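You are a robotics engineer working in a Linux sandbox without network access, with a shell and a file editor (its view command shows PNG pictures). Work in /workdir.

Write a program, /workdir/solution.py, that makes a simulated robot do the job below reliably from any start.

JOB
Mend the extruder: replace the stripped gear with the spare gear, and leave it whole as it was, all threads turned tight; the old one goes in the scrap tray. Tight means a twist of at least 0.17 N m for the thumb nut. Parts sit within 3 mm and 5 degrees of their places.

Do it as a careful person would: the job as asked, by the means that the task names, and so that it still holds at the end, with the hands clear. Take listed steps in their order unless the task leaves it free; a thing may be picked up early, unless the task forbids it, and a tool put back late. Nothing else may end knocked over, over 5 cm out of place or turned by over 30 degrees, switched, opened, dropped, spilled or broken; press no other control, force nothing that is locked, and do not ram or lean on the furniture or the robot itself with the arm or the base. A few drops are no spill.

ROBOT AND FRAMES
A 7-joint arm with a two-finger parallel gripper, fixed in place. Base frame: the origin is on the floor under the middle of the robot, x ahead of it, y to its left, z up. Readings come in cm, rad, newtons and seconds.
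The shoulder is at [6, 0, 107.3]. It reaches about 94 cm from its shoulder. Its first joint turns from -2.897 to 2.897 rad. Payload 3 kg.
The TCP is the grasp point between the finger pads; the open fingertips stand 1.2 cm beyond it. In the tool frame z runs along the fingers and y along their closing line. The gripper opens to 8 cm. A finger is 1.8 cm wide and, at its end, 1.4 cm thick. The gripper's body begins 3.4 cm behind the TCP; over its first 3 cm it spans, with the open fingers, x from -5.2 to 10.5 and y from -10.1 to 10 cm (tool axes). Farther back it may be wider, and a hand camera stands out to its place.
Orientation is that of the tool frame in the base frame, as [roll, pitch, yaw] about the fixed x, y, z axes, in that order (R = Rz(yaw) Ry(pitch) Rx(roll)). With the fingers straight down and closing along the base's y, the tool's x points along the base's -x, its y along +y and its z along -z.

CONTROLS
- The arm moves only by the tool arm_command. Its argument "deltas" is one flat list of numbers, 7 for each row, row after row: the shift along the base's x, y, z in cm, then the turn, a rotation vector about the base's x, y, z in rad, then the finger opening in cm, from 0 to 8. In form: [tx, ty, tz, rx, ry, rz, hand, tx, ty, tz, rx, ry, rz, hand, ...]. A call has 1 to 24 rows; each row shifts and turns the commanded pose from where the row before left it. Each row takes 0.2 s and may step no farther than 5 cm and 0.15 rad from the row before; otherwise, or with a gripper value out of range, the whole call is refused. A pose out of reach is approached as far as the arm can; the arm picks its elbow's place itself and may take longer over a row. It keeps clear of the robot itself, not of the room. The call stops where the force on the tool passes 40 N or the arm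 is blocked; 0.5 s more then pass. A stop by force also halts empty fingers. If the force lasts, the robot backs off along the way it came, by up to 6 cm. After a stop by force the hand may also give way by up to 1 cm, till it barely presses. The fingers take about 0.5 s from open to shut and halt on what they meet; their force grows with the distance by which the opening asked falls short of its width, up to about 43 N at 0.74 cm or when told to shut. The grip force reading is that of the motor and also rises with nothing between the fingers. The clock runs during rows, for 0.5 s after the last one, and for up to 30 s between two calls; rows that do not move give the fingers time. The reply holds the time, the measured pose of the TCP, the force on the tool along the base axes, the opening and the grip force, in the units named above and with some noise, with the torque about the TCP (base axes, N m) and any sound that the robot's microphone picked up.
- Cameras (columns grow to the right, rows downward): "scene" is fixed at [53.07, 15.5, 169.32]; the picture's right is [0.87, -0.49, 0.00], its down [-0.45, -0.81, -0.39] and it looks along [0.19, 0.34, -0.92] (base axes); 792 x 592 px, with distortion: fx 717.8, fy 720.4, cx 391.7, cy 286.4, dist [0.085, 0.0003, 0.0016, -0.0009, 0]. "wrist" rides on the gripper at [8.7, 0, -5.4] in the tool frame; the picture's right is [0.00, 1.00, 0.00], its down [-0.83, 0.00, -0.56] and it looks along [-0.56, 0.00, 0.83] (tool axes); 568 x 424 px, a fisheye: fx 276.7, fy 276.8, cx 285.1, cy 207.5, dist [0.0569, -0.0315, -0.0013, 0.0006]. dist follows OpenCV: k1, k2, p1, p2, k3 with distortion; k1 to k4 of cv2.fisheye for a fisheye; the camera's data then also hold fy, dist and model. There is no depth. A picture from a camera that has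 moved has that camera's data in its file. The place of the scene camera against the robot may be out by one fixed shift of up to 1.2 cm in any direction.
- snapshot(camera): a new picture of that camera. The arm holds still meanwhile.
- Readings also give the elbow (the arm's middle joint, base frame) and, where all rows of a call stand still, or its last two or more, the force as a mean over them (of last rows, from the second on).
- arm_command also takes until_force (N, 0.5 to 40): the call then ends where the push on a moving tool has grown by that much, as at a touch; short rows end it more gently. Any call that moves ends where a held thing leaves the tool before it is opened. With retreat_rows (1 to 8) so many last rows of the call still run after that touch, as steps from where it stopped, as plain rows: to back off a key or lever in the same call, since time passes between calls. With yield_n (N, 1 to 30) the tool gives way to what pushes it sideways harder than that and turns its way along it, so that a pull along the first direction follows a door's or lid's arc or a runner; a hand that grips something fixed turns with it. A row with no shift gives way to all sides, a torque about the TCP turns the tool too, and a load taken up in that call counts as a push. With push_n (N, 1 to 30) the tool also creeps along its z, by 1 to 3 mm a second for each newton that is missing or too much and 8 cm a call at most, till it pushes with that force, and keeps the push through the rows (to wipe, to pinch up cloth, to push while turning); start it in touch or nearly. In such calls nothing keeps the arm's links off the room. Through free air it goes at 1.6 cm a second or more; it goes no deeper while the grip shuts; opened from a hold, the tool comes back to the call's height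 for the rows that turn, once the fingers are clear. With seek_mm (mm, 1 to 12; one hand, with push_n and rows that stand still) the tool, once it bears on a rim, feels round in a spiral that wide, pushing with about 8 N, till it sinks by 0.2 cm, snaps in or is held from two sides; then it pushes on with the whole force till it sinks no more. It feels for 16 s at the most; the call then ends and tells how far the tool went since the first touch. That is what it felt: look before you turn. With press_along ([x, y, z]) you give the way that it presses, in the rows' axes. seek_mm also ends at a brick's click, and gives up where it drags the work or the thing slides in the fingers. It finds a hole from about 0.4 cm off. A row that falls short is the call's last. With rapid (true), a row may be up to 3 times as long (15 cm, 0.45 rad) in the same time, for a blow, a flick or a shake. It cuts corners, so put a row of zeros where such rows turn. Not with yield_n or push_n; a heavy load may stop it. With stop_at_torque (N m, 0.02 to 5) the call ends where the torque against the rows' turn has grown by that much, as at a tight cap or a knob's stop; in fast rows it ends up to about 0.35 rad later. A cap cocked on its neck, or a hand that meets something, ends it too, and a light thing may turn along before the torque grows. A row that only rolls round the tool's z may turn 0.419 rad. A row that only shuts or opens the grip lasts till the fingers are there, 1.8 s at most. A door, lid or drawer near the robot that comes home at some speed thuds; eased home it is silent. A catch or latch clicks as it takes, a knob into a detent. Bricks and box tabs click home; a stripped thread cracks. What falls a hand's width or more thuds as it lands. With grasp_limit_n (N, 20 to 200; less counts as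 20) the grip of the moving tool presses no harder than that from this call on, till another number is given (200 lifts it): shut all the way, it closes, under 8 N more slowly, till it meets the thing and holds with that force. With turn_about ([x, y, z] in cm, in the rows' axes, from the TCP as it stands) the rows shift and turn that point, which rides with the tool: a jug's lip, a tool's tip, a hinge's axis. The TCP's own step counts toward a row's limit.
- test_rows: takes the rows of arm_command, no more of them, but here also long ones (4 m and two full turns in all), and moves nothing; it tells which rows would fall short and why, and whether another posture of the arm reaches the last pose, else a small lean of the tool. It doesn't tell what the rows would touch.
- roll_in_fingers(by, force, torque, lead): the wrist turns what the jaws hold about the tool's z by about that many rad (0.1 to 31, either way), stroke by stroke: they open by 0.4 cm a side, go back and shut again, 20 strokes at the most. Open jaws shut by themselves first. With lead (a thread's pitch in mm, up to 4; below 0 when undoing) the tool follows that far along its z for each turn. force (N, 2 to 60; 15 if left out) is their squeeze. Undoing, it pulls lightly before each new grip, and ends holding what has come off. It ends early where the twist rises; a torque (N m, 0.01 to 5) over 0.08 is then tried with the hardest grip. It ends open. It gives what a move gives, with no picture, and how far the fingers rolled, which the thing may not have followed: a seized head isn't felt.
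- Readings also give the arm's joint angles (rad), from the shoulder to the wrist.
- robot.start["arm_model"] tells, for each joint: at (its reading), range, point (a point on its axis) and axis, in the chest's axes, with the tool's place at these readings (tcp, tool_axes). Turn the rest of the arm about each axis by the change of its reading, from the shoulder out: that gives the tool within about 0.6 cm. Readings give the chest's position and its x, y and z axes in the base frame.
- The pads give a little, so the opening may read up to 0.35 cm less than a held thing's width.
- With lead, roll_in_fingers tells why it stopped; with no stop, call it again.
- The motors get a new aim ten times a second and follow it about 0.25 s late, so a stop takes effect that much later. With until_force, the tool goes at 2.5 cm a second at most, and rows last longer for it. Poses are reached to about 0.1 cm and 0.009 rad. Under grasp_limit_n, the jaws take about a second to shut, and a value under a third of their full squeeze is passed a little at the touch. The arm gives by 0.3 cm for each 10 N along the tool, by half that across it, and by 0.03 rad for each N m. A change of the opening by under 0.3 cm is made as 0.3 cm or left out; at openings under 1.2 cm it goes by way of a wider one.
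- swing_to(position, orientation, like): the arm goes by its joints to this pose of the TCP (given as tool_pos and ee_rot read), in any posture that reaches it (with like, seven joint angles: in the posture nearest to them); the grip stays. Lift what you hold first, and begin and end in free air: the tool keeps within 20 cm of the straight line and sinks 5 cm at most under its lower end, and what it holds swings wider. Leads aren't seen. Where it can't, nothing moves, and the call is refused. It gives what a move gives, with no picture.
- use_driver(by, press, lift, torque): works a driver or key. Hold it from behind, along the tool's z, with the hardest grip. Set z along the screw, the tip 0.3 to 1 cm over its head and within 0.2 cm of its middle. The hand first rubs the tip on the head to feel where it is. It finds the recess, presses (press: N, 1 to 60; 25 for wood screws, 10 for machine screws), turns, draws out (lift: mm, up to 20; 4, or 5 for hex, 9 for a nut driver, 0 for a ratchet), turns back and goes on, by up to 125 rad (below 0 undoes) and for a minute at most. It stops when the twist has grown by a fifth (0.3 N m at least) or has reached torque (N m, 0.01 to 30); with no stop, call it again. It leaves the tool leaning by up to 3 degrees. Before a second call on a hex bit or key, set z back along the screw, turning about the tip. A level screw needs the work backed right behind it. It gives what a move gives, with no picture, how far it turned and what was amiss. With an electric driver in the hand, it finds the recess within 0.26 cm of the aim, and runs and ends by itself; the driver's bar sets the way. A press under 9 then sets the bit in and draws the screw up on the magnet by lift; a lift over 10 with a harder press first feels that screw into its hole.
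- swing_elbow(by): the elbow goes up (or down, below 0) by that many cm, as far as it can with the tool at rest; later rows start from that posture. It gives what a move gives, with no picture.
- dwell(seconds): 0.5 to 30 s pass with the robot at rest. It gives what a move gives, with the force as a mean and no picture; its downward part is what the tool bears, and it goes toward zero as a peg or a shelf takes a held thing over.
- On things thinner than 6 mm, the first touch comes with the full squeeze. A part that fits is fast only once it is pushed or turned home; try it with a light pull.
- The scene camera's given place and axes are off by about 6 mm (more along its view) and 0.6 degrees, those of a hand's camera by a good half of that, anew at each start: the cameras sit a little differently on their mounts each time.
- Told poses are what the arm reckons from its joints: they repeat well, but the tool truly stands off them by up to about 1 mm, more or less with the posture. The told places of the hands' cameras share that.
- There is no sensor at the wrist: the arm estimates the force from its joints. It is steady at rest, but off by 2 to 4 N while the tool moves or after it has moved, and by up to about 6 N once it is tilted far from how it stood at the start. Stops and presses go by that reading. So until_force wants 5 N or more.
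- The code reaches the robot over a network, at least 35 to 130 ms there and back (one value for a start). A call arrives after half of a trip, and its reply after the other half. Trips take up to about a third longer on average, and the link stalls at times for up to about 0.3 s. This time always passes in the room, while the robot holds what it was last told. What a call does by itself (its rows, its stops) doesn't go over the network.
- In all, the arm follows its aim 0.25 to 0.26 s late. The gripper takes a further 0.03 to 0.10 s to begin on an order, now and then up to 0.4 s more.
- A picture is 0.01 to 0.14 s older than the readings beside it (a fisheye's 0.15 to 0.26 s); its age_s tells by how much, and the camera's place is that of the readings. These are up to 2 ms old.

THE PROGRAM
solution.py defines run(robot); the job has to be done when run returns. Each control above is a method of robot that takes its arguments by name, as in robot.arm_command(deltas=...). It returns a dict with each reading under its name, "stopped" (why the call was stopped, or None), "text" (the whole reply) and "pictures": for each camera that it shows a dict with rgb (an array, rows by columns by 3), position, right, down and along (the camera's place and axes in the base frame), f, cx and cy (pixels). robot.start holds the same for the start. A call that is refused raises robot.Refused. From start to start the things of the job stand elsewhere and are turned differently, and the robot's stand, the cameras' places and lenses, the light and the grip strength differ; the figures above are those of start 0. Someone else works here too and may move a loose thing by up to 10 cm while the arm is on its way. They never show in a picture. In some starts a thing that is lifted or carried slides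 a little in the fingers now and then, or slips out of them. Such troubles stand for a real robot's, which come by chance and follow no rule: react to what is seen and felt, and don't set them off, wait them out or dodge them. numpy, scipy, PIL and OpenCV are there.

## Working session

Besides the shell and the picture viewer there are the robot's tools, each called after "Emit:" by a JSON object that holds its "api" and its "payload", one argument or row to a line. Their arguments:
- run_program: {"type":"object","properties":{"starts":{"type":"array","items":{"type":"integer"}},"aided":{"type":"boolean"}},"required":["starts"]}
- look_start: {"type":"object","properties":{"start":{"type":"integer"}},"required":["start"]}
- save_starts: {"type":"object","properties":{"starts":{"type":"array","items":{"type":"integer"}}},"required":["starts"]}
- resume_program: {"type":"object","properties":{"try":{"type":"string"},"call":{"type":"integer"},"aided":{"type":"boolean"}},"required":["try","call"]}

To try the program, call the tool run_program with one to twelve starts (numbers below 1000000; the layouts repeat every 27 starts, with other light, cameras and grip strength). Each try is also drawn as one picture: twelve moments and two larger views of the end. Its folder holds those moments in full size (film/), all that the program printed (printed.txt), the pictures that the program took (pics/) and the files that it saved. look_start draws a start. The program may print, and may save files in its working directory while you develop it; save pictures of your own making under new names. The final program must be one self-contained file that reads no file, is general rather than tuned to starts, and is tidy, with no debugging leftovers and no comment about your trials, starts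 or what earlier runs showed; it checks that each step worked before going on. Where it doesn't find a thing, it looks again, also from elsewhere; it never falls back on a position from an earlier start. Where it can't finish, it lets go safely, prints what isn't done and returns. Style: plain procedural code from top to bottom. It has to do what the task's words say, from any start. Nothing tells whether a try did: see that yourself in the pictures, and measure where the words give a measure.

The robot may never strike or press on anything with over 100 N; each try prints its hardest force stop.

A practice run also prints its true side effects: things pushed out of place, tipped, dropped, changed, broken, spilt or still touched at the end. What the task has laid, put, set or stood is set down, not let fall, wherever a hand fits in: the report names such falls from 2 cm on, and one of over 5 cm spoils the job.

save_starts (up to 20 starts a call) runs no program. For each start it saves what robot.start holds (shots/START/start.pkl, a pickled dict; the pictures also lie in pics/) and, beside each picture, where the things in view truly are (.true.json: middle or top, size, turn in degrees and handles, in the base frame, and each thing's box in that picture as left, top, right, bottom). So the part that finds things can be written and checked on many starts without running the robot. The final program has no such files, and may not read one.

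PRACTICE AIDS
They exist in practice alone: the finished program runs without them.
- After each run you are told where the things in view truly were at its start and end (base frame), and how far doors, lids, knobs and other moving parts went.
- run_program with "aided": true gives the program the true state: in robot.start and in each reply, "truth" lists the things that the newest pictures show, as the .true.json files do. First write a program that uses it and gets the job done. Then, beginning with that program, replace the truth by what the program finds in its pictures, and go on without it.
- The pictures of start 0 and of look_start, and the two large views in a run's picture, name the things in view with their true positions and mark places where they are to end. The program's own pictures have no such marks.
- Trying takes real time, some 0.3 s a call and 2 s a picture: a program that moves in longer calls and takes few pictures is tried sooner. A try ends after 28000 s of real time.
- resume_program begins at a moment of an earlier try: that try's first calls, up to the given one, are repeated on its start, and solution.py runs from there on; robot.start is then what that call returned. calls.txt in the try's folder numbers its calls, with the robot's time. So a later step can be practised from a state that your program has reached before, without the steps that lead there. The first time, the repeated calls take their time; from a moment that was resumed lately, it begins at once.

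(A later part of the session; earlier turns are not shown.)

```bash
cd /workdir && cat src/g_handling.py src/z_run.py dev/wrap.py dev/s1.py
```

```text
# ---------------------------------------------------------------- handling the parts

STROKE = 3.0                   # of the wrist, in turning a nut
THREAD = 0.6                   # how far a nut rises till it is free
LEAD = 0.1 / (2 * np.pi)       # of the nuts' thread, for each rad


def over_seat(name, hold):
    """Bring the hand over a part's seat, as the hand camera shows that from there. Returns its view."""
    seen = False
    for _ in range(6):
        place = np.array([*seat_of(name)[:2], CARRY])
        heading = bearing_of(place) + hold if "nut" in name else seat_heading(name, hold)
        if seen and np.linalg.norm(place - state["tcp"]) < 0.6:
            settle(place, heading, 0.0)
            return seen
        travel(place, heading, 0.0, None if state["held"] else GRIPS[name][2])
        view = look()
        seen = sight(view, "stand") and view
        if not seen:
            find("stand")
    raise Mishap("the extruder does not stay in its place")


def grasp(name, place, force=25):
    """From over a part, go down round it and shut the fingers."""
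    heading, lean = state["heading"], state["lean"]
    if feel_to(place[2]):
        raise Mishap(f"the fingers met something on their way to the {name}")
    settle(place, heading, lean)
    set_grip(0, force)
    if abs(state["reading"]["grip_width"] - GRIPS[name][1]) > 0.2:
        raise Mishap(f"the fingers did not get hold of the {name}")


def let_go(name):
    state["held"] = None
    set_grip(GRIPS[name][2])


def nut_stroke(name, angle, turn=0.38, **options):
    """Turn the gripped nut along its thread. Returns why that was stopped, if it was."""
    begin = state["heading"]
    stopped = follow(line(state["aim"] + angle * LEAD * UP, begin + angle, turn=turn), **options)
    state["raised"][name] = np.clip(state["raised"][name] + LEAD * wrap(state["heading"] - begin), 0, THREAD)
    # A nut that is gripped off its middle pulls the hand aside by twice that much in half a turn.
    state["at"]["stand"][:2] += 0.5 * (state["tcp"] - state["aim"])[:2]
    return stopped


def regrip_nut(name, heading, force):
    opening = GRIPS[name][2] - 0.2
    place = seat_of(name) + (GRIPS[name][0] + state["raised"][name]) * UP
    back = line(place, heading, 0.0, opening, turn=0.38, rest=2)
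    stopped = follow(line(opening=opening) + back + [(*back[-1][:3], 0)], grasp_limit_n=force)
    if stopped or abs(state["reading"]["grip_width"] - GRIPS[name][1]) > 0.2:
        raise Mishap(f"the fingers lost the {name}")


def undo_nut(name):
    """Turn the gripped nut, stroke by stroke, until it follows a light pull."""
    first = state["heading"]
    for _ in range(30):
        if nut_stroke(name, STROKE):
            raise Mishap(f"the {name} jammed")
        threaded, before = state["aim"], state["tcp"][2]
        if state["raised"][name] >= THREAD:
            for pull in (0.45, 1.0):
                move(threaded + pull * UP, step=0.2, rest=2)
                if state["tcp"][2] - before < pull - 0.17:
                    break
            else:
                return
            move(threaded)
        regrip_nut(name, first, 30)
    raise Trouble(f"the {name} does not come off")


def do_up_nut(name):
    """Run the gripped nut down its stud, and turn it until it has twice stood a twist well over that asked."""
    first, firm, state["raised"][name] = state["heading"], 0, THREAD
    move(state["aim"] - 0.08 * UP)
    for _ in range(36):
        if firm == 0:
            stopped = nut_stroke(name, -STROKE, stop_at_torque=0.25)
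        else:
            stopped = nut_stroke(name, -0.8, 0.05, stop_at_torque=0.33)
        if stopped and "torque" not in stopped:
            raise Mishap(f"the {name} jammed")
        firm = firm + 1 if stopped else 0
        if firm == 3:
            return
        regrip_nut(name, first, 200 if firm else 30)
    raise Trouble(f"the {name} does not come tight")


def take_off(name):
    hold = -STROKE / 2 if "nut" in name else holds_of(name)[0]
    if name == "cover":
        hold = wrap(seat_heading("spacer", 0) - state["at"]["stand"][3])
    over_seat(name, hold)
    grasp(name, seat_of(name) + (GRIPS[name][0] + state["raised"].setdefault(name, 0)) * UP, 30)
    if "nut" in name:
        undo_nut(name)
    state["hold"] = state["heading"] - state["at"]["stand"][3] - state["fitted"].pop(name)
    state["held"] = name
    if feel_to(CARRY):
        raise Mishap(f"the {name} sticks on its way up")


def pick_up(name):
    find(name)
    for _ in range(5):
        plan = plan_grip(name)
        if plan is None:
            raise Trouble(f"the hand cannot get at the {name}")
        place, heading, lean = plan
        if np.linalg.norm(place + 6 * UP - state["tcp"]) < 0.5 and abs(wrap(heading - state["heading"])) < 0.1:
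            settle(place + 6 * UP, heading, lean)
            grasp(name, place)
            state.update(held=name, hold=heading - state["at"].pop(name)[3])
            state["gripped"] = shift_in_hand(look())
            return
        travel(place + 6 * UP, heading, lean, GRIPS[name][2])
        if not sight(look(), name):
            break
    raise Mishap(f"the {name} is not where it was")


def shift_in_hand(view):
    """How far the held part is from where it ought to be: along the heading, upward and turned; and how well it fits."""
    pose, ahead = held_pose(view), unit(view["hand"][3])
    values, shares = fit([view], SHAPES[state["held"]],
                         lambda view, shift: seen_from(view, frame(pose + (*(shift[0] * ahead), *shift[1:]))),
                         [0, 0, 0], [0.3, 0.3, 0.05 * (state["held"] in TURNS)], (4, 3.5, 2, 2, 1.2, 1.2))
    return np.array([*values, shares[0]])


def park(name):
    """Set the held part down on bare table."""
    lean = state["lean"] if abs(state["lean"]) > 0.1 else 0.0
    place, heading = plan_parking(name, state["hold"], lean)
    travel(place + 6 * UP, heading, lean, None)
    if not feel_to(place[2] + 1.2):
        feel_to(place[2] - 0.6, 5, 0.2)
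    if state["tcp"][2] > place[2] + 1.3:
        raise Mishap("something lies where the part was to be set down")
    let_go(name)
    note(name, [*(place - grip_offset(name, heading, lean)), heading - state["hold"]])
    move(state["aim"] + 6 * UP, step=2.0, rest=3)
    if not sight(look(), name):
        find(name)


def scrap(name):
    """Lay the held gear in the tray."""
    find("tray")
    place, heading, lean = plan_scrapping()
    travel(place + 6 * UP, heading, lean, None)
    tray = state["at"]["tray"]
    if not sight(look(), "tray") or np.linalg.norm(state["at"]["tray"][:2] - tray[:2]) > 0.5:
        raise Mishap("the tray has moved")
    if not feel_to(place[2] + 0.5):
        feel_to(place[2] - 0.3, 5, 0.2)
    if state["tcp"][2] > place[2] + 0.9:
        raise Mishap("the hand does not get down to the tray")
    let_go(name)
    rise()


def thread_on(name):
    """From over its seat, feel the held part down its axle or stud, and its teeth into mesh."""
    heading, nut = state["heading"], "nut" in name
    home = seat_of(name) + (GRIPS[name][0] + THREAD * nut) * UP
    tip = TABLE + (11.0 if nut or name == "cover" else 9.8) + GRIPS[name][0]
    misses = [(0, 0), (0.08, 0), (-0.08, 0), (0, 0.08), (0, -0.08), (0.16, 0), (-0.16, 0)]
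    turns = [0, 1, -1, 2, -2, 3, -3]
    pitch = 2 * np.pi / (28 if name == "spare gear" else 32)
    feel_to(tip + 0.4)
    while misses and turns:
        settle(np.array([*(home[:2] + turned(misses[0], heading)), state["aim"][2]]), heading + turns[0] * pitch / 7, 0.0)
        if not feel_to(home[2] - 0.7, 6, 0.25):
            break
        short = state["tcp"][2] - home[2]
        if short < 0.2:
            return turns[0] * pitch / 7
        (turns if "gear" in name and short < 1.3 else misses).pop(0)
        move(np.array([*state["aim"][:2], state["aim"][2] + 0.35]))
    return None


def put_on(name):
    """Put the held part in its place on the extruder."""
    turn = None
    if abs(state["lean"]) < 0.1:
        view = over_seat(name, STROKE / 2 if "nut" in name else state["hold"])
        state["carried"] = shift_in_hand(view)
        turn = thread_on(name)
    if turn is None:
        feel_to(CARRY, 12)
        park(name)
        raise Mishap(f"the {name} has to be gripped anew")
    state["fitted"][name], state["held"] = turn, None
    if "nut" in name:
        do_up_nut(name)
    let_go(name)
    rise()


def recover():
    """After a mishap, see what the hand still holds and get it clear."""
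    name = state["held"]
    if name and state["reading"]["grip_width"] < GRIPS[name][1] - 0.6:
        state["held"] = None
        state["at"][name] = np.array([*state["tcp"][:2], TABLE, state["heading"] - state["hold"]])
    if not state["held"] and state["opening"] == 0:
        set_grip(min(state["reading"]["grip_width"] + 1.2, 8))
    feel_to(max(CARRY, state["aim"][2]), 15)


def bring(name, deliver):
    """Take a part from wherever it is and deliver it, beginning again after any mishap."""
    for _ in range(6):
        try:
            if name in state["fitted"]:
                take_off(name)
            elif state["held"] != name:
                pick_up(name)
            return deliver(name)
        except Mishap as mishap:
            print(f"Trying again: {mishap}.")
            recover()
    raise Trouble(f"the {name} could not be brought to its place")


def drag_stand(goal):
    """Slide the whole extruder over the table by its cover."""
    over_seat("cover", wrap(seat_heading("spacer", 0) - state["at"]["stand"][3]))
    grasp("cover", seat_of("cover") + GRIPS["cover"][0] * UP, 30)
    move(state["aim"] + (*(goal[:2] - state["at"]["stand"][:2]), 0), step=0.3, rest=2)
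    let_go("cover")
    state["at"]["stand"][:2] = goal[:2]
    find("stand")


# ---------------------------------------------------------------- the job

def begin(robot):
    state.clear()
    state.update(robot=robot, mount=np.zeros(6), opening=8.0, held=None, edge=None, at={}, raised={})
    state["fitted"] = {name: 0.0 for name in SEATS if name != "spare gear"}
    take_reading(robot.start)
    aim_from_reading()
    camera = robot.start["pictures"]["wrist"]
    state["camera place"] = (np.array(camera["position"]) - state["tcp"]) @ state["tcp axes"]
    state["camera axes"] = np.array([camera["right"], camera["down"], camera["along"]]) @ state["tcp axes"]


def mend():
    get_to_know_bench()
    for name in ("tray", "spare gear"):
        find(name)
    home = state["at"]["stand"].copy()
    too_far = max(radius_of(seat_of(name)) for name in ("first nut", "second nut")) - 79.0
    working_place = polar(radius_of(home) - too_far, bearing_of(home), TABLE) if too_far > 0.5 else home[:3]
    state["at"]["stand"][:3] = working_place
    plan = plan_grip("spare gear")
    state["at"]["stand"][:3] = home[:3]
    if plan is None or plan[2]:
        bring("spare gear", park)
    if too_far > 0.5:
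        drag_stand(working_place)
    in_the_way = ["first nut", "second nut", "cover", "spacer", "bearing", "drive gear"]
    for name in in_the_way:
        bring(name, park)
    bring("stripped gear", scrap)
    for name in ["spare gear", *reversed(in_the_way)]:
        bring(name, put_on)
    if too_far > 0.5:
        drag_stand(home)
    move(polar(55, bearing_of(home), 104), bearing_of(home), 0.0)


def run(robot):
    begin(robot)
    try:
        mend()
        print("The extruder is mended.")
    except (Trouble, Mishap) as trouble:
        print(f"The job is not done: {trouble}.")

# ======== dev wrapper
import pickle as _pk, time as _time, traceback as _tb, sys as _sys, copy as _copy
LOG = []; _out = []
NM = {'first nut': 'thumb nut', 'second nut': 'thumb nut', 'cover': 'gear cover', 'spacer': 'axle spacer', 'bearing': 'thrust bearing', 'tray': 'scrap tray', 'stand': 'extruder stand'}
def _stack():
    f = _sys._getframe(2); names = []
    while f:
        n = f.f_code.co_name
        if n in globals() and not n.startswith('_') and n not in ('run', 'mend', 'follow', 'bring'): names.append(n + (':' + f.f_locals['name'] if isinstance(f.f_locals.get('name'), str) and n in ('take_off', 'pick_up', 'park', 'scrap', 'put_on', 'find') else ''))
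        f = f.f_back
    return '/'.join(names[::-1])
def _say(*a):
    _out.append('%d %.0fs ' % (len(LOG) - 1, state['reading']['time_s']) + ' '.join(str(x) for x in a))
def _snap_state():
    return _copy.deepcopy({k: v for k, v in state.items() if k not in ('robot', 'reading', 'grid', 'heights')})
class Proxy:
    def __init__(s, robot):
        s._r = robot; s.start = robot.start; s.Refused = robot.Refused; LOG.append(('start', robot.start)); s.truth = robot.start.get('truth', [])
    def __getattr__(s, name):
        f = getattr(s._r, name)
        def call(**kw):
            r = f(**kw)
            q = dict(r); q['call'] = (name, kw); q.pop('text', None)
            if name == 'snapshot':
                q['state'] = _snap_state()
                q['pictures'] = {c: dict(p, rgb=cv2.imencode('.png', p['rgb'])[1]) for c, p in r['pictures'].items()}
            for k in ('chest position', 'chest axes'): q.pop(k, None)
            LOG.append((_stack(), q))
            if r.get('truth'): s.truth = r['truth']
            odd = {k: v for k, v in r.items() if k not in _KNOWN and not k.startswith('stopped in')}
            if odd or (r.get('stopped') and 'as was asked' not in r['stopped'] and 'amount asked' not in r['stopped']): _say('!!', LOG[-1][0], r.get('stopped'), odd)
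            return r
        return call
_KNOWN = ['stopped', 'text', 'time_s', 'tool_pos', 'ee_rot', 'ft_force', 'torque', 'grip_width', 'finger_force', 'joint angles', 'elbow', "joints allow a turn about the tool's z of", 'chest position', 'chest axes', 'truth', 'pictures', 'mean force', 'stops so far', 'taken']
def truth(name, near=None):
    T = [t for t in state['robot'].truth if t['name'] == NM.get(name, name) and 'centre' in t]
    if not T: return None
    t = min(T, key=lambda t: 0 if near is None else np.linalg.norm(np.array(t['centre'][:2]) - near[:2]))
    return np.array([*t['centre'][:2], t['foot_top_z'][0], np.radians(t['yaw']), t.get('tilt', 0)])
def _spy(fn, after):
    f = globals()[fn]
    def _w(*a, **k):
        r = f(*a, **k); after(r, *a, **k); return r
    globals()[fn] = _w
_last = {}
def _a_fit(r, views, name, guess, blurs, *a): _last['share'] = r[1]
def _a_sight(r, view, name):
    p = state['at'][name]; t = truth(name, p)
    e = '' if t is None else 'err %s yaw %.1f tilt %s' % (turned(p[:2] - t[:2], -view['hand'][3]).round(2), np.degrees(wrap(p[3] - t[3], TURNS.get(name, (1e-9,))[0])), t[4])
    _say('sight', name, 'OK' if r else 'FAILED', 'z %.0f share %.2f' % (view['hand'][2], _last['share']), p.round(2), e)
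def _a_hand(r, view):
    p = held_pose(view); t = truth(state['held'], p)
    e = '' if t is None else 'true %s dz %.2f yaw %.1f tilt %s' % (turned(t[:2] - p[:2], -view['hand'][3]).round(2), t[2] - p[2], np.degrees(wrap(t[3] - p[3], TURNS.get(state['held'], (1e-9,))[0])), t[4])
    _say('inhand', state['held'], np.round(r, 2), e)
_spy('fit_pose', _a_fit); _spy('sight', _a_sight); _spy('shift_in_hand', _a_hand)
_spy('calibrate', lambda r, s: _say('calib', len(r), (state['mount'] * [1, 1, 1, 1e3, 1e3, 1e3]).round(2)))
_spy('feel_to', lambda r, z, *a: r and _say('touch', _stack(), 'goal %.2f' % z, state['tcp'], state['reading']['ft_force']))
_spy('plan_parking', lambda r, *a: _say('parking', a[0], r[0].round(1), '%.2f' % r[1]))
for _n in ('take_off', 'pick_up', 'park', 'scrap', 'put_on', 'undo_nut', 'do_up_nut', 'thread_on'):
    _spy(_n, lambda r, name, _n=_n: _say('done', _n, name, r if r is not None else '', state['tcp']))
_print = print
def print(*a):
    _say('>>', *a); _print(*a)
_run = run
def run(robot):
    np.set_printoptions(precision=2, suppress=True, linewidth=200)
    t0 = _time.time()
    try:
        _run(Proxy(robot))
    finally:
        _pk.dump(LOG, open('log.pkl', 'wb')); open('trace.txt', 'w').write('\n'.join(_out) + '\n')
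        _print('real %.0f cpu %.0f sim %.0f calls %d' % (_time.time() - t0, _time.process_time(), state['reading']['time_s'], len(LOG)))
def toothless(shape):
    return [(disc(np.linalg.norm(outline, axis=1).mean()) if len(outline) > 60 else outline, *rest) for outline, *rest in shape]

def middle_of(name):
    _, low, high, _, _ = max(SHAPES[name], key=lambda prism: prism[0].max())
    return UP * (low + high) / 2

def unaccounted(view, colour):
    known = among_others(view, None, np.inf)["backdrop"][1::3, 1::3]
    usual = np.bincount(known.ravel(), (likeness(view, colour) * view["usable"]).ravel()) / (np.bincount(known.ravel(), view["usable"].ravel()) + 1)
    usual[0] = 0
    return dict(view, **{colour: np.clip(likeness(view, colour) - ndimage.maximum_filter(usual[known], 5), 0, 1).astype(np.float32)})


import os
HINT=float(os.environ.get('HINT',100)); MODE=os.environ.get('MODE','like')
_among=among_others
def among_others(view,name,z):
    v=_among(view,name,z)
    if name in SEATS and HINT:
        extra=likeness(view,PATCHES[name][0])[...,None] if MODE=='like' else 2*view['tint'][...,:2]
        v['channels']=np.dstack([view['channels'],HINT*extra]).astype(np.float32)
    return v

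def candidates(views, name, centre, reach):
    colour, _, half_size, rounding = PATCHES[name]
    views = [unaccounted(view, colour) for view in views]
    found = [(pose + (0, 0, z, 0), score) for z in (0.8, 1.8, 3, 4.5, 6.3, 7.5, 9, 10.5)
             for pose, score in spot(views, colour, z, half_size, rounding, centre, reach)
             if state["heights"][tuple(cells(pose)[::-1])] == 0 and radius_of(pose) < 92]
    places = []
    for pose, score in sorted(found, key=lambda found: -found[1]):
        if all(np.linalg.norm((pose - other[0])[:3] * (1, 1, 0.4)) > 1 + rounding for other in places):
            places.append((pose, score))
    return places[:4]

def rested(name, matrix):
    corners = corners_of(SHAPES[name], matrix)
    lowest = corners[corners[:, 2].argmin()]
    if lowest[2] > TABLE + 2: return matrix
    floor = TABLE
    for thing, half, z in (("stand", (8.5, 5), 0.8), ("tray", (4.2, 4.7), 0.4)):
        pose = state["at"][thing]
        if (abs(turned(lowest[:2] - pose[:2], -pose[3])) < half).all(): floor = TABLE + z
    matrix = matrix.copy(); matrix[2, 3] += floor - lowest[2]
    return matrix

def fit_freely(views, name, matrix, blurs, doubt=(1, 1, 1, .4, .4, .2)):
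    middle = middle_of(name)
    twist, shares = fit(views, toothless(SHAPES[name]), lambda view, twist: seen_from(view, matrix @ nudge(twist, middle)),
                        np.zeros(6), np.array(doubt) * (1, 1, 1, 1, 1, name == "cover"), blurs)
    return matrix @ nudge(twist, middle), np.sort(shares)[1:].mean()

def share_of(views, name, matrix, blur):
    return np.sort([compare(view, toothless(SHAPES[name]), seen_from(view, matrix), blur)[0] for view in views])[1:].mean()

def fit_fallen(views, name, place):
    views = [among_others(view, name, place[2]) for view in views]
    middle = middle_of(name)
    tips = [(0, 0), (np.pi, 0)] + [(tilt, way) for tilt in np.radians([45, 90, 135]) for way in np.radians(range(0, 360, 45))]
    if name == "cover": tips = [(0, 0), (.4, 0), (.4, np.pi), (.6, np.pi / 2), (.6, -np.pi / 2)]
    start = frame(place - (*middle, 0))
    if name != "cover": start = fit_freely(views, name, start, (8, 6, 5), (1, 1, 1, 0, 0, 0))[0]
    starts = [start @ nudge(np.array([0, 0, 0, *(tilt * unit(way + np.pi / 2)), 0]), middle) for tilt, way in tips]
    sh = [share_of(views, name, m, 3.5) for m in starts]
    keep = {0, *np.argsort(sh)[-3:]}
    best = max((fit_freely(views, name, starts[k], (5, 3.5, 3.5, 3.5)) for k in keep), key=lambda r: r[1])[0]
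    flip = nudge(np.array([0, 0, 0, 0, np.pi, 0]), middle)
    res = [fit_freely(views, name, m, (3.5, 2, 2, 2))[0] for m in (best, best @ flip)]
    res = [(m, share_of(views, name, rested(name, m), 2)) for m in res]
    return sorted(res, key=lambda r: -r[1])

def fit_on_seat(views, name):
    seat = seat_of(name); yaw = state["at"]["stand"][3]
    views = [among_others(view, name, seat[2] + 2.5) for view in views]
    starts = [frame((*(seat + z * UP), yaw)) for z in (0, 0.5, 1, 1.5, 2)]
    start = max(starts, key=lambda m: share_of(views, name, m, 3.5))
    m = fit_freely(views, name, start, (3.5, 2, 2), (.1, .1, .5, .02, .02, .02))[0]
    return m, share_of(views, name, m, 2), np.mean([colour_shown(v, name, m) for v in views])
```

```bash
cd /workdir && ls runs | tail -40 | tr '\n' ' '; ls dev; cat dev/l.py dev/env.py dev/mkl.py dev/t14.py dev/r12.sh; cat dev/t12.py; cat dev/e11.py; cat summ.py
```

```text
011_start9 012_start1 012_start17 012_start7 013_start13 013_start14 013_start17 013_start18 013_start2 013_start20 013_start23 013_start25 013_start27 013_start4 013_start5 013_start9 014_start55 014_start57 014_start60 014_start61 014_start62 014_start64 014_start65 014_start66 014_start69 014_start70 014_start73 014_start76 015_start17 015_start27 015_start52 015_start55 015_start59 015_start60 015_start61 015_start64 015_start66 015_start70 015_start73 015_start76 bench.py
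calls.py
cam.py
data.py
e1.py
e10.py
e11.py
e2.py
e3.py
e4.py
e5.py
e6.py
e7.py
e8.py
e9.py
env.py
h.py
l.py
lib0.py
lib1.py
mkb.py
mkl.py
mont.py
r12.sh
s1.py
t10.py
t11.py
t12.py
t13.py
t14.py
t2.py
t3.py
t4.py
t5.py
t6.py
t7.py
t8.py
t9.py
t_edge.py
wrap.py
exec(open('h.py').read())
import copy
cv2.setNumThreads(1)
B=pickle.load(open('/tmp/lost.pkl','rb'))
def get(b):
    state.update(copy.deepcopy(b['state'])); state.update(b['map']); state['at'].pop(b['name'],0)
    return [make_view(dict(p,rgb=cv2.imdecode(p['rgb'],1)),8) for p in b['pics']]
def crop(v,c,h=34,k=2):
    x,y=np.clip(project(v,c),h,(567-h,423-h)).astype(int)
    return cv2.resize((255*(v['rgb'][y-h:y+h,x-h:x+h]/255.)**.7).astype(np.uint8),None,fx=k,fy=k,interpolation=cv2.INTER_CUBIC)
import glob,sys
sys.path.insert(0,'/workdir/dev')
from data import *
for f in sorted(glob.glob('/workdir/src/[a-y]_*.py')): exec(compile(open(f).read(),f,'exec'),globals())
state['mount']=np.zeros(6)
state['camera place']=np.array([8.67,0,-5.34]); state['camera axes']=np.array([[0,1,0],[-.8268,0,-.5625],[-.5625,0,.8268]])
np.set_printoptions(precision=2,suppress=True,linewidth=200)
exec(open('h.py').read())
import re
RN={v:k for k,v in NM.items()}; RN['second nut']='thumb nut'
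B=[]
for run in sys.argv[1:]:
    tr=open(f'/workdir/runs/{run}/trace.txt').read()
    L=pickle.load(open(f'/workdir/runs/{run}/log.pkl','rb'))
    D=load(run); first=[d for d in D if 'get_to_know' in d['tag']][-10:]
    st=[d for d in D if d['tag'].startswith('find')][0]['state']; state.update(st); state['at']=dict(st['at'])
    map_bench([make_view(d['pic'],8) for d in first],st['at']['stand']); MAP=dict(grid=state['grid'],heights=state['heights'])
    for m in re.finditer(r'^(\d+) \d+s LOST (\D+) (\S+) (\S+) (\S+)',tr,re.M):
        i=int(m[1]); n=m[2]; at=np.array([float(x) for x in m.groups()[2:]])
        P=[r for t,r in L[i:i+12] if r.get('pictures') and 'look_round' in t][:4]
        st=P[0]['state']; T={}
        for r in P:
            for q in r['truth']:
                if 'centre' in q: T[q['name'],tuple(q['centre'])]=q
        C=[q for (k,_),q in T.items() if k==RN[n]]
        if 'nut' in n:
            other='second nut' if n=='first nut' else 'first nut'; state.update(st)
            o=seat_of(other)[:2] if other in st['fitted'] else st['at'].get(other,seat_of(other))[:2]
            C=[q for q in sorted(C,key=lambda q:-np.linalg.norm(q['centre'][:2]-o)) if np.linalg.norm(q['centre'][:2]-o)>1.5]
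        B.append(dict(run=run,i=i,name=n,at=at,pics=[r['pictures']['wrist'] for r in P],state=st,map=MAP,true=C[0] if C else None,all=list(T.values())))
pickle.dump(B,open('/tmp/lost.pkl','wb')); print(len(B)); print([b['true'] for b in B if b['true'] and b['true']['tilt']>20][0])
exec(open('l.py').read()); exec(open('s1.py').read())
for k,b in list(enumerate(B))[int(sys.argv[1])::2]:
    t=b['true']
    if not t or 'cover' not in b['name'] and b['run'] in('015_start17','015_start61','015_start55','015_start76','015_start52') and 'nut' not in b['name']: continue
    V=get(b); n=b['name']; on=np.linalg.norm(t['centre'][:2]-seat_of(n)[:2])<.5
    if np.linalg.norm(b['at'][:2]-seat_of(n)[:2])>9 or t['centre'][2]>89: continue
    m,s,c=fit_on_seat(V,n)
    print(n.replace('first ','').replace('second ',''),k,'ON' if on else 'off','%.2f colour %.2f'%(s,c),'z %.2f true %.1f'%(m[2,3],t['foot_top_z'][0]) if on else '',(m[:2,3]-seat_of(n)[:2]).round(2) if on else '')
(python3 t12.py 0 $@ > /tmp/a.txt 2>&1 & python3 t12.py 1 $@ > /tmp/b.txt 2>&1; wait); cat /tmp/a.txt /tmp/b.txt | sed 's/first //;s/second //' | sort -k2,2 -s
exec(open('l.py').read()); exec(open('s1.py').read())
def tilt(M): return np.degrees(np.arccos(np.clip(M[2,2],-1,1)))
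sel=[int(x) for x in sys.argv[2:]]
for k,b in [(k,b) for k,b in enumerate(B) if not sel or k in sel][int(sys.argv[1])::2]:
    t=b['true']
    if not t or t['centre'][2]<70 or t['centre'][2]>89: continue
    V=get(b); n=b['name']; d=np.linalg.norm(t['centre'][:2]-b['at'][:2])
    if d>8 or np.linalg.norm(t['centre'][:2]-seat_of(n)[:2])<.5 or 'cover' in n: continue
    t0=time.time(); C=candidates(V,n,b['at'],16)
    R=[fit_fallen(V,n,p) for p,s in C[:3]]
    if not R: print(k,n,'none'); continue
    j=int(np.argmax([r[0][1] for r in R])); M,s=R[j][0]; c=(M@(*middle_of(n),1))[:3]
    sym=n in('spacer','bearing','cover'); f=(lambda a:min(a,180-a)) if sym else (lambda a:a)
    alt=max([s2 for M2,s2 in R[j] if abs(f(tilt(M2))-f(tilt(M)))>30]+[0]); oth=max([r[0][1] for r in R if np.linalg.norm(r[0][0][:2,3]-M[:2,3])>2.5]+[0])
    bad=np.linalg.norm(c-t['centre'])>.45 or abs(f(tilt(M))-f(t['tilt']))>8
    print(k,n,'z %.1f'%t['centre'][2],'tilt',t['tilt'],'got %.0f'%tilt(M),'err',(c-t['centre']).round(1),'share %.2f alt %.2f other %.2f'%(s,alt,oth),'c%d %.0fs'%(j,time.time()-t0),'BAD'*int(bad),flush=True)
def begin(robot):
    state.clear()
    state.update(robot=robot, mount=np.zeros(6), opening=8.0, held=None, edge=None, at={}, raised={})
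    state["fitted"] = {name: 0.0 for name in SEATS if name != "spare gear"}
    take_reading(robot.start)
    aim_from_reading()
    camera = robot.start["pictures"]["wrist"]
    state["camera place"] = (np.array(camera["position"]) - state["tcp"]) @ state["tcp axes"]
    state["camera axes"] = np.array([camera["right"], camera["down"], camera["along"]]) @ state["tcp axes"]

def tr(name):
    T = [t for t in state['robot'].truth if t['name'] == NM.get(name, name) and 'centre' in t]
    if 'nut' in name and len(T) == 2:
        other = 'second nut' if name == 'first nut' else 'first nut'
        o = seat_of(other)[:2] if other in state['fitted'] else state['at'].get(other, seat_of(other))[:2]
        T.sort(key=lambda t: -np.linalg.norm(np.array(t['centre'][:2]) - o))
    return T[0] if T else None

def clear_away(name, t):
    c = np.array(t['centre']); s = state['at']['stand']; w = turned(c[:2] - s[:2], -s[3])
    state['at'][name] = np.array([*c[:2], TABLE, np.radians(t['yaw'])])
    if t['foot_top_z'][0] > 80 and abs(w[0]) < 9 and abs(w[1]) < 5:
        h = seat_heading('spacer', 0); travel(np.array([*c[:2], CARRY]), h, 0.0, GRIPS[name][2] + .6)
        feel_to(c[2] + 0.8); set_grip(0, 30); print('stand grab', state['reading']['grip_width'], state['tcp'])
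        feel_to(CARRY, 12); del state['at'][name]
        p, h = plan_parking(name, 0, 0.0); travel(p + 2 * UP, h, 0.0, None); feel_to(p[2], 5); set_grip(GRIPS[name][2] + .6); rise()
        state['at'][name] = np.array([*p[:2], TABLE, h]); return False
    return t['tilt'] < 3 and abs(t['foot_top_z'][0] - 76) < .1


def drop(name, goal, heading, rng, back):
    o = GRIPS[name][2]; seat = seat_of(name)[:2]; d = rng.uniform(0.7, 8.5) if rng.random() < .85 else 0
    rise(); via = turning_place(state['aim'][:2], goal[:2], 0.0)
    if back:
        move(np.array([*via, CARRY]), step=1.6); move(None, heading, 0.0)
    way = line(np.array([*(seat if back else via), CARRY]), step=1.6)
    k = int(np.argmin([abs(np.linalg.norm(w[0][:2] - seat) - d) for w in way])); state['held'] = None
    if d == 0:
        if back: follow(way)
        set_grip(o); at = state['tcp'].copy()
    else:
        at = way[k][0]; follow(way[:k] + [(*w[:3], o) for w in way[k:k + 4]])
    take_reading(state['robot'].dwell(seconds=2.0))
    _say('LOST', name, *at); look_round(at); t = tr(name)
    if t is None:
        survey(bearing_of(state['at']['stand'])); t = tr(name)
    if t is None:
        print('DROP', name, at, 'unseen'); return None
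    c = np.array(t['centre']); u = turned(at[:2] - state['at']['stand'][:2], -state['at']['stand'][3]); w = turned(c[:2] - state['at']['stand'][:2], -state['at']['stand'][3])
    print('DROP', name, 'from', u.round(1), 'to', w.round(1), 'z', t['foot_top_z'], 'tilt', t['tilt'], 'moved %.1f' % np.linalg.norm(c[:2] - at[:2]))
    if c[2] > 70 and np.linalg.norm(c[:2] - at[:2]) > 6:
        _say('LOST', name, *c); look_round(c)
    return t

def run(robot):
    begin(robot); get_to_know_bench(); rng = np.random.default_rng(int(abs(state['mount'][0]) * 1e6))
    find('tray'); find('spare gear'); again = []
    plan = plan_grip('spare gear')
    if plan is None or plan[2]: pick_up('spare gear'); park('spare gear')
    for name in ["first nut", "second nut", "cover", "spacer", "bearing", "drive gear", "stripped gear"]:
        try:
            take_off(name); place, heading = plan_parking(name, state['hold'], 0.0)
            t = drop(name, place, heading, rng, False)
            if t and clear_away(name, t): again.append(name)
        except (Mishap, Trouble) as e:
            print('ERR', name, e); recover(); state['fitted'].pop(name, 0)
    for name in ['spare gear'] + [n for n in again[::-1] if n != 'stripped gear']:
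        try:
            pick_up(name); t = drop(name, seat_of(name), seat_heading(name, state['hold']), rng, True)
            if t: state['at'][name] = np.array([*t['centre'][:2], TABLE, np.radians(t['yaw'])])
        except (Mishap, Trouble) as e:
            print('ERR', name, e); recover()
import json,pickle,numpy as np,collections
names=collections.Counter()
for s in range(40):
    t=json.load(open(f'shots/{s}/pics/000_scene.true.json'))
    t2=json.load(open(f'shots/{s}/pics/000_wrist.true.json'))
    d=pickle.load(open(f'shots/{s}/start.pkl','rb'))
    T={}
    for x in t['things']+t2['things']:
        names[x['name']]+=1
        if 'centre' in x: T[x['name']]=x
    f=lambda n:(T[n]['centre'][:2],T[n].get('yaw'), 'box' in T[n]) if n in T else None
    st=T['extruder stand']
    print(s,'tool',np.round(d['tool_pos']),'cam',np.round(d['pictures']['scene']['position']),'stand',st['centre'],st['yaw'],'r=%.0f'%np.hypot(st['centre'][0]-6,st['centre'][1]),'spare',f('spare gear'),'tray',f('scrap tray'))
print(names)
```

View /workdir/start0/pics/000_scene.png

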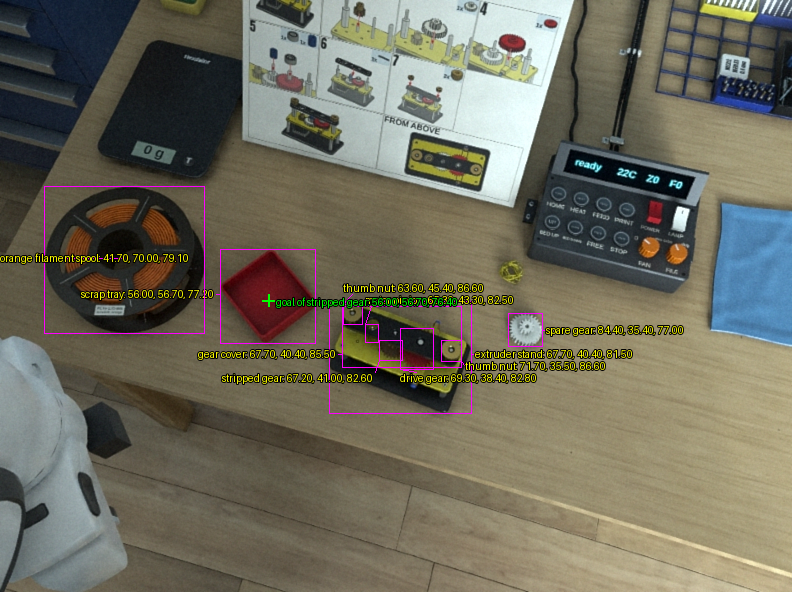

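```bash
cd /workdir && for d in runs/013_*; do echo "== $d"; grep -h '>>' $d/trace.txt | cut -c1-150; done; ls runs/013_start2; cat dev/h.py
```

```text
== runs/013_start13
283 570s >> Trying again: the spare gear is not where it was.
293 588s >> Trying again: the spare gear is not where it was.
483 906s >> Trying again: the fingers lost the second nut.
555 1091s >> Trying again: the fingers lost the second nut.
702 1456s >> Trying again: the fingers lost the first nut.
831 1755s >> The extruder is mended.
== runs/013_start14
496 882s >> Trying again: the cover has to be gripped anew.
670 1254s >> The extruder is mended.
== runs/013_start17
34 66s >> Trying again: the arm was stopped: out of reach, approached as far as the arm can.
40 74s >> Trying again: the arm was stopped: out of reach, approached as far as the arm can.
46 82s >> Trying again: the arm was stopped: out of reach, approached as far as the arm can.
52 91s >> Trying again: the arm was stopped: out of reach, approached as far as the arm can.
58 99s >> Trying again: the arm was stopped: out of reach, approached as far as the arm can.
64 106s >> Trying again: the arm was stopped: out of reach, approached as far as the arm can.
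65 107s >> The job is not done: the spare gear could not be brought to its place.
== runs/013_start18
173 369s >> Trying again: the cover slipped from the fingers.
217 429s >> The job is not done: the hand cannot get at the cover.
== runs/013_start2
== runs/013_start20
423 748s >> Trying again: the spacer has to be gripped anew.
499 858s >> Trying again: the second nut is not where it was.
509 873s >> Trying again: the second nut is not where it was.
660 1182s >> The extruder is mended.
== runs/013_start23
338 650s >> Trying again: the spare gear has to be gripped anew.
378 721s >> Trying again: the spare gear has to be gripped anew.
418 793s >> Trying again: the spare gear has to be gripped anew.
446 846s >> Trying again: the spare gear has to be gripped anew.
474 899s >> Trying again: the spare gear has to be gripped anew.
502 951s >> Trying again: the spare gear has to be gripped anew.
503 955s >> The job is not done: the spare gear could not be brought to its place.
== runs/013_start25
209 455s >> Trying again: the bearing slipped from the fingers.
215 460s >> The job is not done: the hand cannot get at the bearing.
== runs/013_start27
33 65s >> The job is not done: the hand cannot get at the spare gear.
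== runs/013_start4
242 508s >> Trying again: the stripped gear slipped from the fingers.
314 610s >> The job is not done: the stripped gear was not found.
== runs/013_start5
270 534s >> Trying again: the tray has moved.
422 769s >> Trying again: the fingers met something on their way to the cover.
591 1118s >> The extruder is mended.
== runs/013_start9
563 1038s >> The extruder is mended.
film
film.png
log.pkl
pics
printed.txt
solution.py
trace.txt
exec(open('env.py').read())
import time
NM={'thumb nut':'first nut','gear cover':'cover','axle spacer':'spacer','thrust bearing':'bearing','drive gear':'drive gear','stripped gear':'stripped gear','spare gear':'spare gear','scrap tray':'tray','extruder stand':'stand'}
def overlay(v,shape,M,k=2,m=10):
    rel=seen_from(v,M); px=lens(v,corners_of(shape,rel)); lo=np.clip(px.min(0)-m,0,(560,416)).astype(int); w=(*lo,*np.clip(px.max(0)+m,lo+8,(568,424)).astype(int))
    c=paint(v,shape,rel,w,k)
    im=cv2.resize((255*(v['rgb'][w[1]:w[3],w[0]:w[2]]/255.)**.7).astype(np.uint8),None,fx=k,fy=k,interpolation=cv2.INTER_CUBIC)
    e=(c!=np.roll(c,1,0))|(c!=np.roll(c,1,1)); im[e]=im[e]//2+np.uint8([0,127,127]); return im
def tpose(t): return np.array([*t['centre'][:2],t['foot_top_z'][0],np.radians(t['yaw'])])
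def restore(d):
    state.update(d['state']); v=make_view(d['pic'],d['pose']['grip_width']); v['hand']=np.array([*state['tcp'],heading_of(state['tcp axes'])]); return v
```

```bash
cd /workdir && cat runs/013_start2/printed.txt | tail -12; cat runs/013_start2/trace.txt | tail -3 | cut -c1-200; echo; grep -h 'inhand\|touch put_on' runs/013_start23/trace.txt | cut -c1-170 | head -24; echo; grep -h 'inhand' runs/013_start{14,20,5,9,13}/trace.txt | cut -c1-130
```

```text
    take_reading(state["robot"].swing_to(position=polar(50, bearing, 106).tolist(), orientation=angles.tolist(),
                 ~~~~~~~~~~~~~~~~~~~~~~~^^^^^^^^^^^^^^^^^^^^^^^^^^^^^^^^^^^^^^^^^^^^^^^^^^^^^^^^^^^^^^^^^^^^^^^^
                                         like=[float(bearing), 0, 0, 2.1, 0, 1.0, 0]))
                                         ^^^^^^^^^^^^^^^^^^^^^^^^^^^^^^^^^^^^^^^^^^^^
  File "solution.py", line 1167, in call
    r = f(**kw)
           ~~~~~~~~~~~~^^
Refused: it found no way there; nothing moved


51 96s inhand spare gear [ 0.07 -0.04 -0.02  0.5 ] true [0.05 0.03] dz -0.01 yaw -0.8 tilt 0.0
327 628s inhand spare gear [ 0.05 -0.02 -0.01  0.64] true [0.05 0.01] dz 0.00 yaw -0.3 tilt 0.0
335 647s touch put_on:spare gear/park:spare gear goal 78.08 [50.27 49.74 78.69] [-0.5, -1.2, 1.4]
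367 700s inhand spare gear [ 0.03 -0.04 -0.01  0.69] true [0.03 0.01] dz 0.00 yaw -0.5 tilt 0.0
375 718s touch put_on:spare gear/park:spare gear goal 78.08 [50.2  49.76 78.66] [-0.3, 0.0, 1.0]
407 771s inhand spare gear [-0.    0.06 -0.01  0.62] true [-0.07  0.02] dz 0.07 yaw 0.1 tilt 0.0
415 790s touch put_on:spare gear/park:spare gear goal 78.08 [50.2  49.8  78.62] [-0.9, -0.4, 1.9]
435 824s inhand spare gear [-0.04 -0.06 -0.02  0.63] true [-0.07 -0.01] dz -0.03 yaw -0.7 tilt 0.0
443 843s touch put_on:spare gear/park:spare gear goal 78.08 [50.18 49.72 78.71] [-0.8, -0.1, 1.6]
463 877s inhand spare gear [ 0.01  0.03 -0.01  0.68] true [-0.03  0.01] dz 0.03 yaw -26.0 tilt 0.0
471 896s touch put_on:spare gear/park:spare gear goal 78.08 [50.26 49.73 78.64] [0.1, -1.1, 1.5]
491 930s inhand spare gear [-0.02 -0.03 -0.    0.74] true [-0.04 -0.03] dz 0.02 yaw -0.0 tilt 0.0
499 948s touch put_on:spare gear/park:spare gear goal 78.08 [50.16 49.76 78.65] [0.0, -0.6, 1.0]

334 642s inhand spare gear [ 0.04 -0.03  0.    0.19] true [-0.02  0.01] dz -0.02 yaw -26.0 tilt 0.0
341 653s inhand spare gear [-0.05  0.07 -0.02  0.33] true [0.09 0.05] dz 0.00 yaw -26.4 tilt 1.0
363 687s inhand drive gear [ 0.15 -0.13  0.    0.3 ] true [-0.04  0.06] dz 0.01 yaw -0.5 tilt 0.0
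370 696s inhand drive gear [ 0.2  -0.11 -0.    0.35] true [-0.05 -0.1 ] dz 0.15 yaw -0.3 tilt 0.0
392 731s inhand bearing [-0.25  0.26  0.    0.86] true [-0.04  0.04] dz 0.01 yaw 0.0 tilt 0.0
399 741s inhand bearing [-0.13  0.15  0.    0.76] true [-0.02  0.  ] dz -0.11 yaw 0.0 tilt 0.0
421 773s inhand spacer [ 0.19 -0.03  0.    0.57] true [0.03 0.02] dz 0.03 yaw 0.0 tilt 0.0
428 785s inhand spacer [ 0.22 -0.05  0.    0.6 ] true [-0.16 -0.03] dz 0.01 yaw 0.0 tilt 0.0
450 819s inhand cover [-0.01  0.03  0.    0.66] true [-0.05  0.03] dz -0.02 yaw -0.1 tilt 0.0
457 829s inhand cover [ 0.03 -0.74  0.01  0.49] true [-0.18  0.09] dz -0.64 yaw 0.7 tilt 1.0
513 909s inhand cover [-0.04  0.04 -0.    0.67] true [-0.1  -0.01] dz 0.01 yaw -0.3 tilt 0.0
520 920s inhand cover [-0.04 -0.03 -0.01  0.36] true [-0.21  0.03] dz 0.06 yaw -0.6 tilt 0.0
542 953s inhand second nut [ 0.05 -0.1   0.    0.71] true [-0.09 -0.01] dz -0.01 yaw 0.0 tilt 0.0
549 964s inhand second nut [ 0.15 -0.11  0.    0.35] true [-0.02  0.06] dz -0.04 yaw 0.0 tilt 1.0
607 1106s inhand first nut [ 0.18 -0.16  0.    0.51] true [-0.09  0.02] dz -0.03 yaw 0.0 tilt 0.0
614 1117s inhand first nut [ 0.17 -0.14  0.    0.36] true [-0.22  0.04] dz 0.08 yaw -0.0 tilt 0.0
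45 79s inhand spare gear [ 0.05  0.01 -0.01  0.37] true [-0.07  0.12] dz 0.00 yaw 25.7 tilt 0.0
317 588s inhand spare gear [ 0.13  0.03 -0.03  0.27] true [0.16 0.04] dz 0.04 yaw -25.9 tilt 0.0
324 598s inhand spare gear [ 0.04  0.09 -0.02  0.52] true [0.21 0.1 ] dz -0.02 yaw -26.4 tilt 0.0
354 638s inhand drive gear [ 0.22 -0.01  0.    0.33] true [0.1  0.03] dz 0.07 yaw -0.4 tilt 1.0
361 648s inhand drive gear [ 0.23 -0.   -0.    0.36] true [-0.06  0.04] dz 0.08 yaw -0.6 tilt 1.0
383 682s inhand bearing [-0.17  0.15  0.    0.78] true [0.06 0.08] dz 0.01 yaw -0.0 tilt 0.0
390 691s inhand bearing [-0.05  0.07  0.    0.67] true [0.11 0.07] dz 0.00 yaw -0.0 tilt 0.0
412 725s inhand spacer [ 0.14 -0.1   0.    0.69] true [ 0.02 -0.04] dz 0.04 yaw -0.0 tilt 0.0
440 774s inhand spacer [ 0.24 -0.02  0.    0.59] true [0.07 0.09] dz 0.06 yaw 0.0 tilt 0.0
447 784s inhand spacer [ 0.22 -0.02  0.    0.75] true [0.05 0.02] dz 0.10 yaw -0.0 tilt 0.0
477 826s inhand cover [-0.01  0.01 -0.    0.72] true [0.03 0.03] dz -0.04 yaw 0.5 tilt 0.0
484 836s inhand cover [-0.03  0.03 -0.    0.5 ] true [-0.12  0.08] dz -0.07 yaw 0.5 tilt 0.0
526 896s inhand second nut [ 0.13 -0.05  0.    0.45] true [0.01 0.12] dz -0.02 yaw 0.0 tilt 0.0
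533 908s inhand second nut [ 0.22 -0.05  0.    0.28] true [ 0.19 -0.11] dz 0.12 yaw 0.0 tilt 0.0
587 1033s inhand first nut [ 0.1  -0.02  0.    0.56] true [-0.07  0.12] dz 0.01 yaw 0.0 tilt 0.0
594 1044s inhand first nut [ 0.19 -0.35  0.    0.34] true [-0.27 -0.07] dz -0.34 yaw -0.0 tilt 1.0
306 589s inhand spare gear [-0.15  0.15  0.02  0.39] true [-0.04  0.04] dz 0.04 yaw -25.5 tilt 0.0
313 600s inhand spare gear [-0.02  0.06  0.03  0.49] true [-0.    0.08] dz -0.03 yaw -25.9 tilt 1.0
339 637s inhand drive gear [ 0.09 -0.07  0.01  0.41] true [-0.1   0.02] dz 0.03 yaw -0.1 tilt 0.0
346 648s inhand drive gear [ 0.12 -0.05  0.01  0.46] true [0.09 0.09] dz 0.12 yaw -0.2 tilt 0.0
368 683s inhand bearing [-0.33  0.21  0.    0.8 ] true [-0.15 -0.06] dz -0.03 yaw -0.0 tilt 0.0
375 695s inhand bearing [-0.25  0.11  0.    0.67] true [0.07 0.12] dz -0.05 yaw -0.0 tilt 1.0
397 727s inhand spacer [ 0.17 -0.07  0.    0.75] true [-0.07 -0.01] dz 0.01 yaw 0.0 tilt 0.0
404 739s inhand spacer [ 0.16 -0.08  0.    0.74] true [-0.05  0.11] dz 0.01 yaw -0.0 tilt 0.0
440 799s inhand cover [-0.04  0.03  0.01  0.71] true [0.06 0.  ] dz -0.02 yaw -0.8 tilt 0.0
447 809s inhand cover [0.01 0.01 0.01 0.34] true [0.12 0.05] dz -0.06 yaw -0.2 tilt 0.0
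469 840s inhand second nut [0.07 0.01 0.   0.64] true [-0.02  0.11] dz 0.02 yaw -0.0 tilt 0.0
476 852s inhand second nut [ 0.19 -0.06  0.    0.4 ] true [0.09 0.06] dz 0.05 yaw -0.0 tilt 1.0
528 972s inhand first nut [ 0.02 -0.04  0.    0.56] true [0.03 0.08] dz -0.04 yaw 0.0 tilt 0.0
535 984s inhand first nut [ 0.06 -0.02  0.    0.34] true [-0.14  0.06] dz -0.09 yaw -0.0 tilt 0.0
290 547s inhand spare gear [-0.14  0.14  0.01  0.14] true [ 0.16 -0.01] dz 0.02 yaw 25.8 tilt 0.0
297 557s inhand spare gear [ 0.16 -0.02  0.01  0.24] true [ 0.08 -0.09] dz 0.00 yaw 26.9 tilt 0.0
319 590s inhand drive gear [ 0.22  0.   -0.01  0.44] true [0.03 0.03] dz 0.09 yaw 0.8 tilt 0.0
326 600s inhand drive gear [0.19 0.03 0.01 0.31] true [-0.05 -0.09] dz 0.03 yaw 1.0 tilt 0.0
348 631s inhand bearing [-0.29  0.28  0.    0.84] true [0.14 0.  ] dz 0.01 yaw 0.0 tilt 0.0
355 641s inhand bearing [-0.1   0.15  0.    0.68] true [ 0.   -0.07] dz -0.11 yaw 0.0 tilt 0.0
377 671s inhand spacer [ 0.12 -0.03  0.    0.61] true [ 0.01 -0.05] dz 0.07 yaw 0.0 tilt 0.0
384 680s inhand spacer [ 0.14 -0.05  0.    0.57] true [ 0.02 -0.05] dz -0.06 yaw 0.0 tilt 1.0
406 713s inhand cover [-0.01  0.09 -0.    0.75] true [ 0.05 -0.04] dz 0.04 yaw 0.2 tilt 0.0
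413 724s inhand cover [-0.01  0.11 -0.    0.26] true [0.09 0.03] dz -0.05 yaw 0.7 tilt 0.0
435 756s inhand second nut [ 0.07 -0.01  0.    0.54] true [-0.05  0.03] dz 0.02 yaw -0.0 tilt 0.0
442 765s inhand second nut [ 0.23 -0.1   0.    0.3 ] true [ 0.01 -0.05] dz -0.10 yaw -0.0 tilt 0.0
498 897s inhand first nut [-0.01  0.05  0.    0.58] true [ 0.1  -0.05] dz -0.01 yaw -0.0 tilt 0.0
505 909s inhand first nut [ 0.08 -0.02  0.    0.23] true [-0.18  0.13] dz -0.11 yaw -0.0 tilt 0.0
310 615s inhand spare gear [-0.16  0.17  0.01  0.38] true [-0.25  0.08] dz 0.04 yaw 1.3 tilt 0.0
317 625s inhand spare gear [-0.05  0.13  0.02  0.17] true [-0.19  0.11] dz 0.01 yaw -0.0 tilt 0.0
339 659s inhand drive gear [ 0.19 -0.07 -0.    0.56] true [0.14 0.12] dz 0.03 yaw 0.3 tilt 0.0
346 670s inhand drive gear [ 0.25 -0.09 -0.    0.31] true [-0.05  0.26] dz 0.12 yaw 0.5 tilt 0.0
368 704s inhand bearing [-0.1   0.08  0.    0.5 ] true [-0.2   0.02] dz -0.03 yaw 0.0 tilt 0.0
375 714s inhand bearing [-0.12  0.11  0.    0.59] true [-0.15  0.26] dz 0.08 yaw 0.0 tilt 1.0
397 746s inhand spacer [ 0.11 -0.03  0.    0.64] true [-0.23  0.12] dz 0.03 yaw 0.0 tilt 0.0
404 755s inhand spacer [ 0.13 -0.08  0.    0.58] true [-0.24  0.16] dz 0.12 yaw -0.0 tilt 0.0
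426 790s inhand cover [ 0.05  0.04 -0.    0.66] true [ 0.2  -0.05] dz 0.03 yaw 0.0 tilt 0.0
433 802s inhand cover [ 0.11 -0.01  0.    0.43] true [-0.05  0.15] dz -0.08 yaw 0.7 tilt 1.0
455 833s inhand second nut [ 0.1  -0.02  0.    0.69] true [-0.09  0.12] dz 0.04 yaw 0.0 tilt 0.0
462 845s inhand second nut [ 0.01 -0.03  0.    0.46] true [0.13 0.05] dz 0.16 yaw 0.0 tilt 1.0
530 1016s inhand second nut [0.2  0.16 0.   0.39] true [0.12 0.07] dz 0.18 yaw -0.0 tilt 0.0
606 1208s inhand second nut [0.02 0.11 0.   0.46] true [0.06 0.04] dz 0.11 yaw 0.0 tilt 2.0
662 1349s inhand first nut [ 0.22 -0.12  0.    0.36] true [0.16 0.08] dz 0.05 yaw -0.0 tilt 0.0
669 1360s inhand first nut [ 0.21 -0.1   0.    0.32] true [-0.18  0.13] dz 0.01 yaw -0.0 tilt 0.0
769 1603s inhand first nut [ 0.05 -0.23  0.    0.39] true [0.08 0.08] dz -0.09 yaw 0.0 tilt 0.0
```

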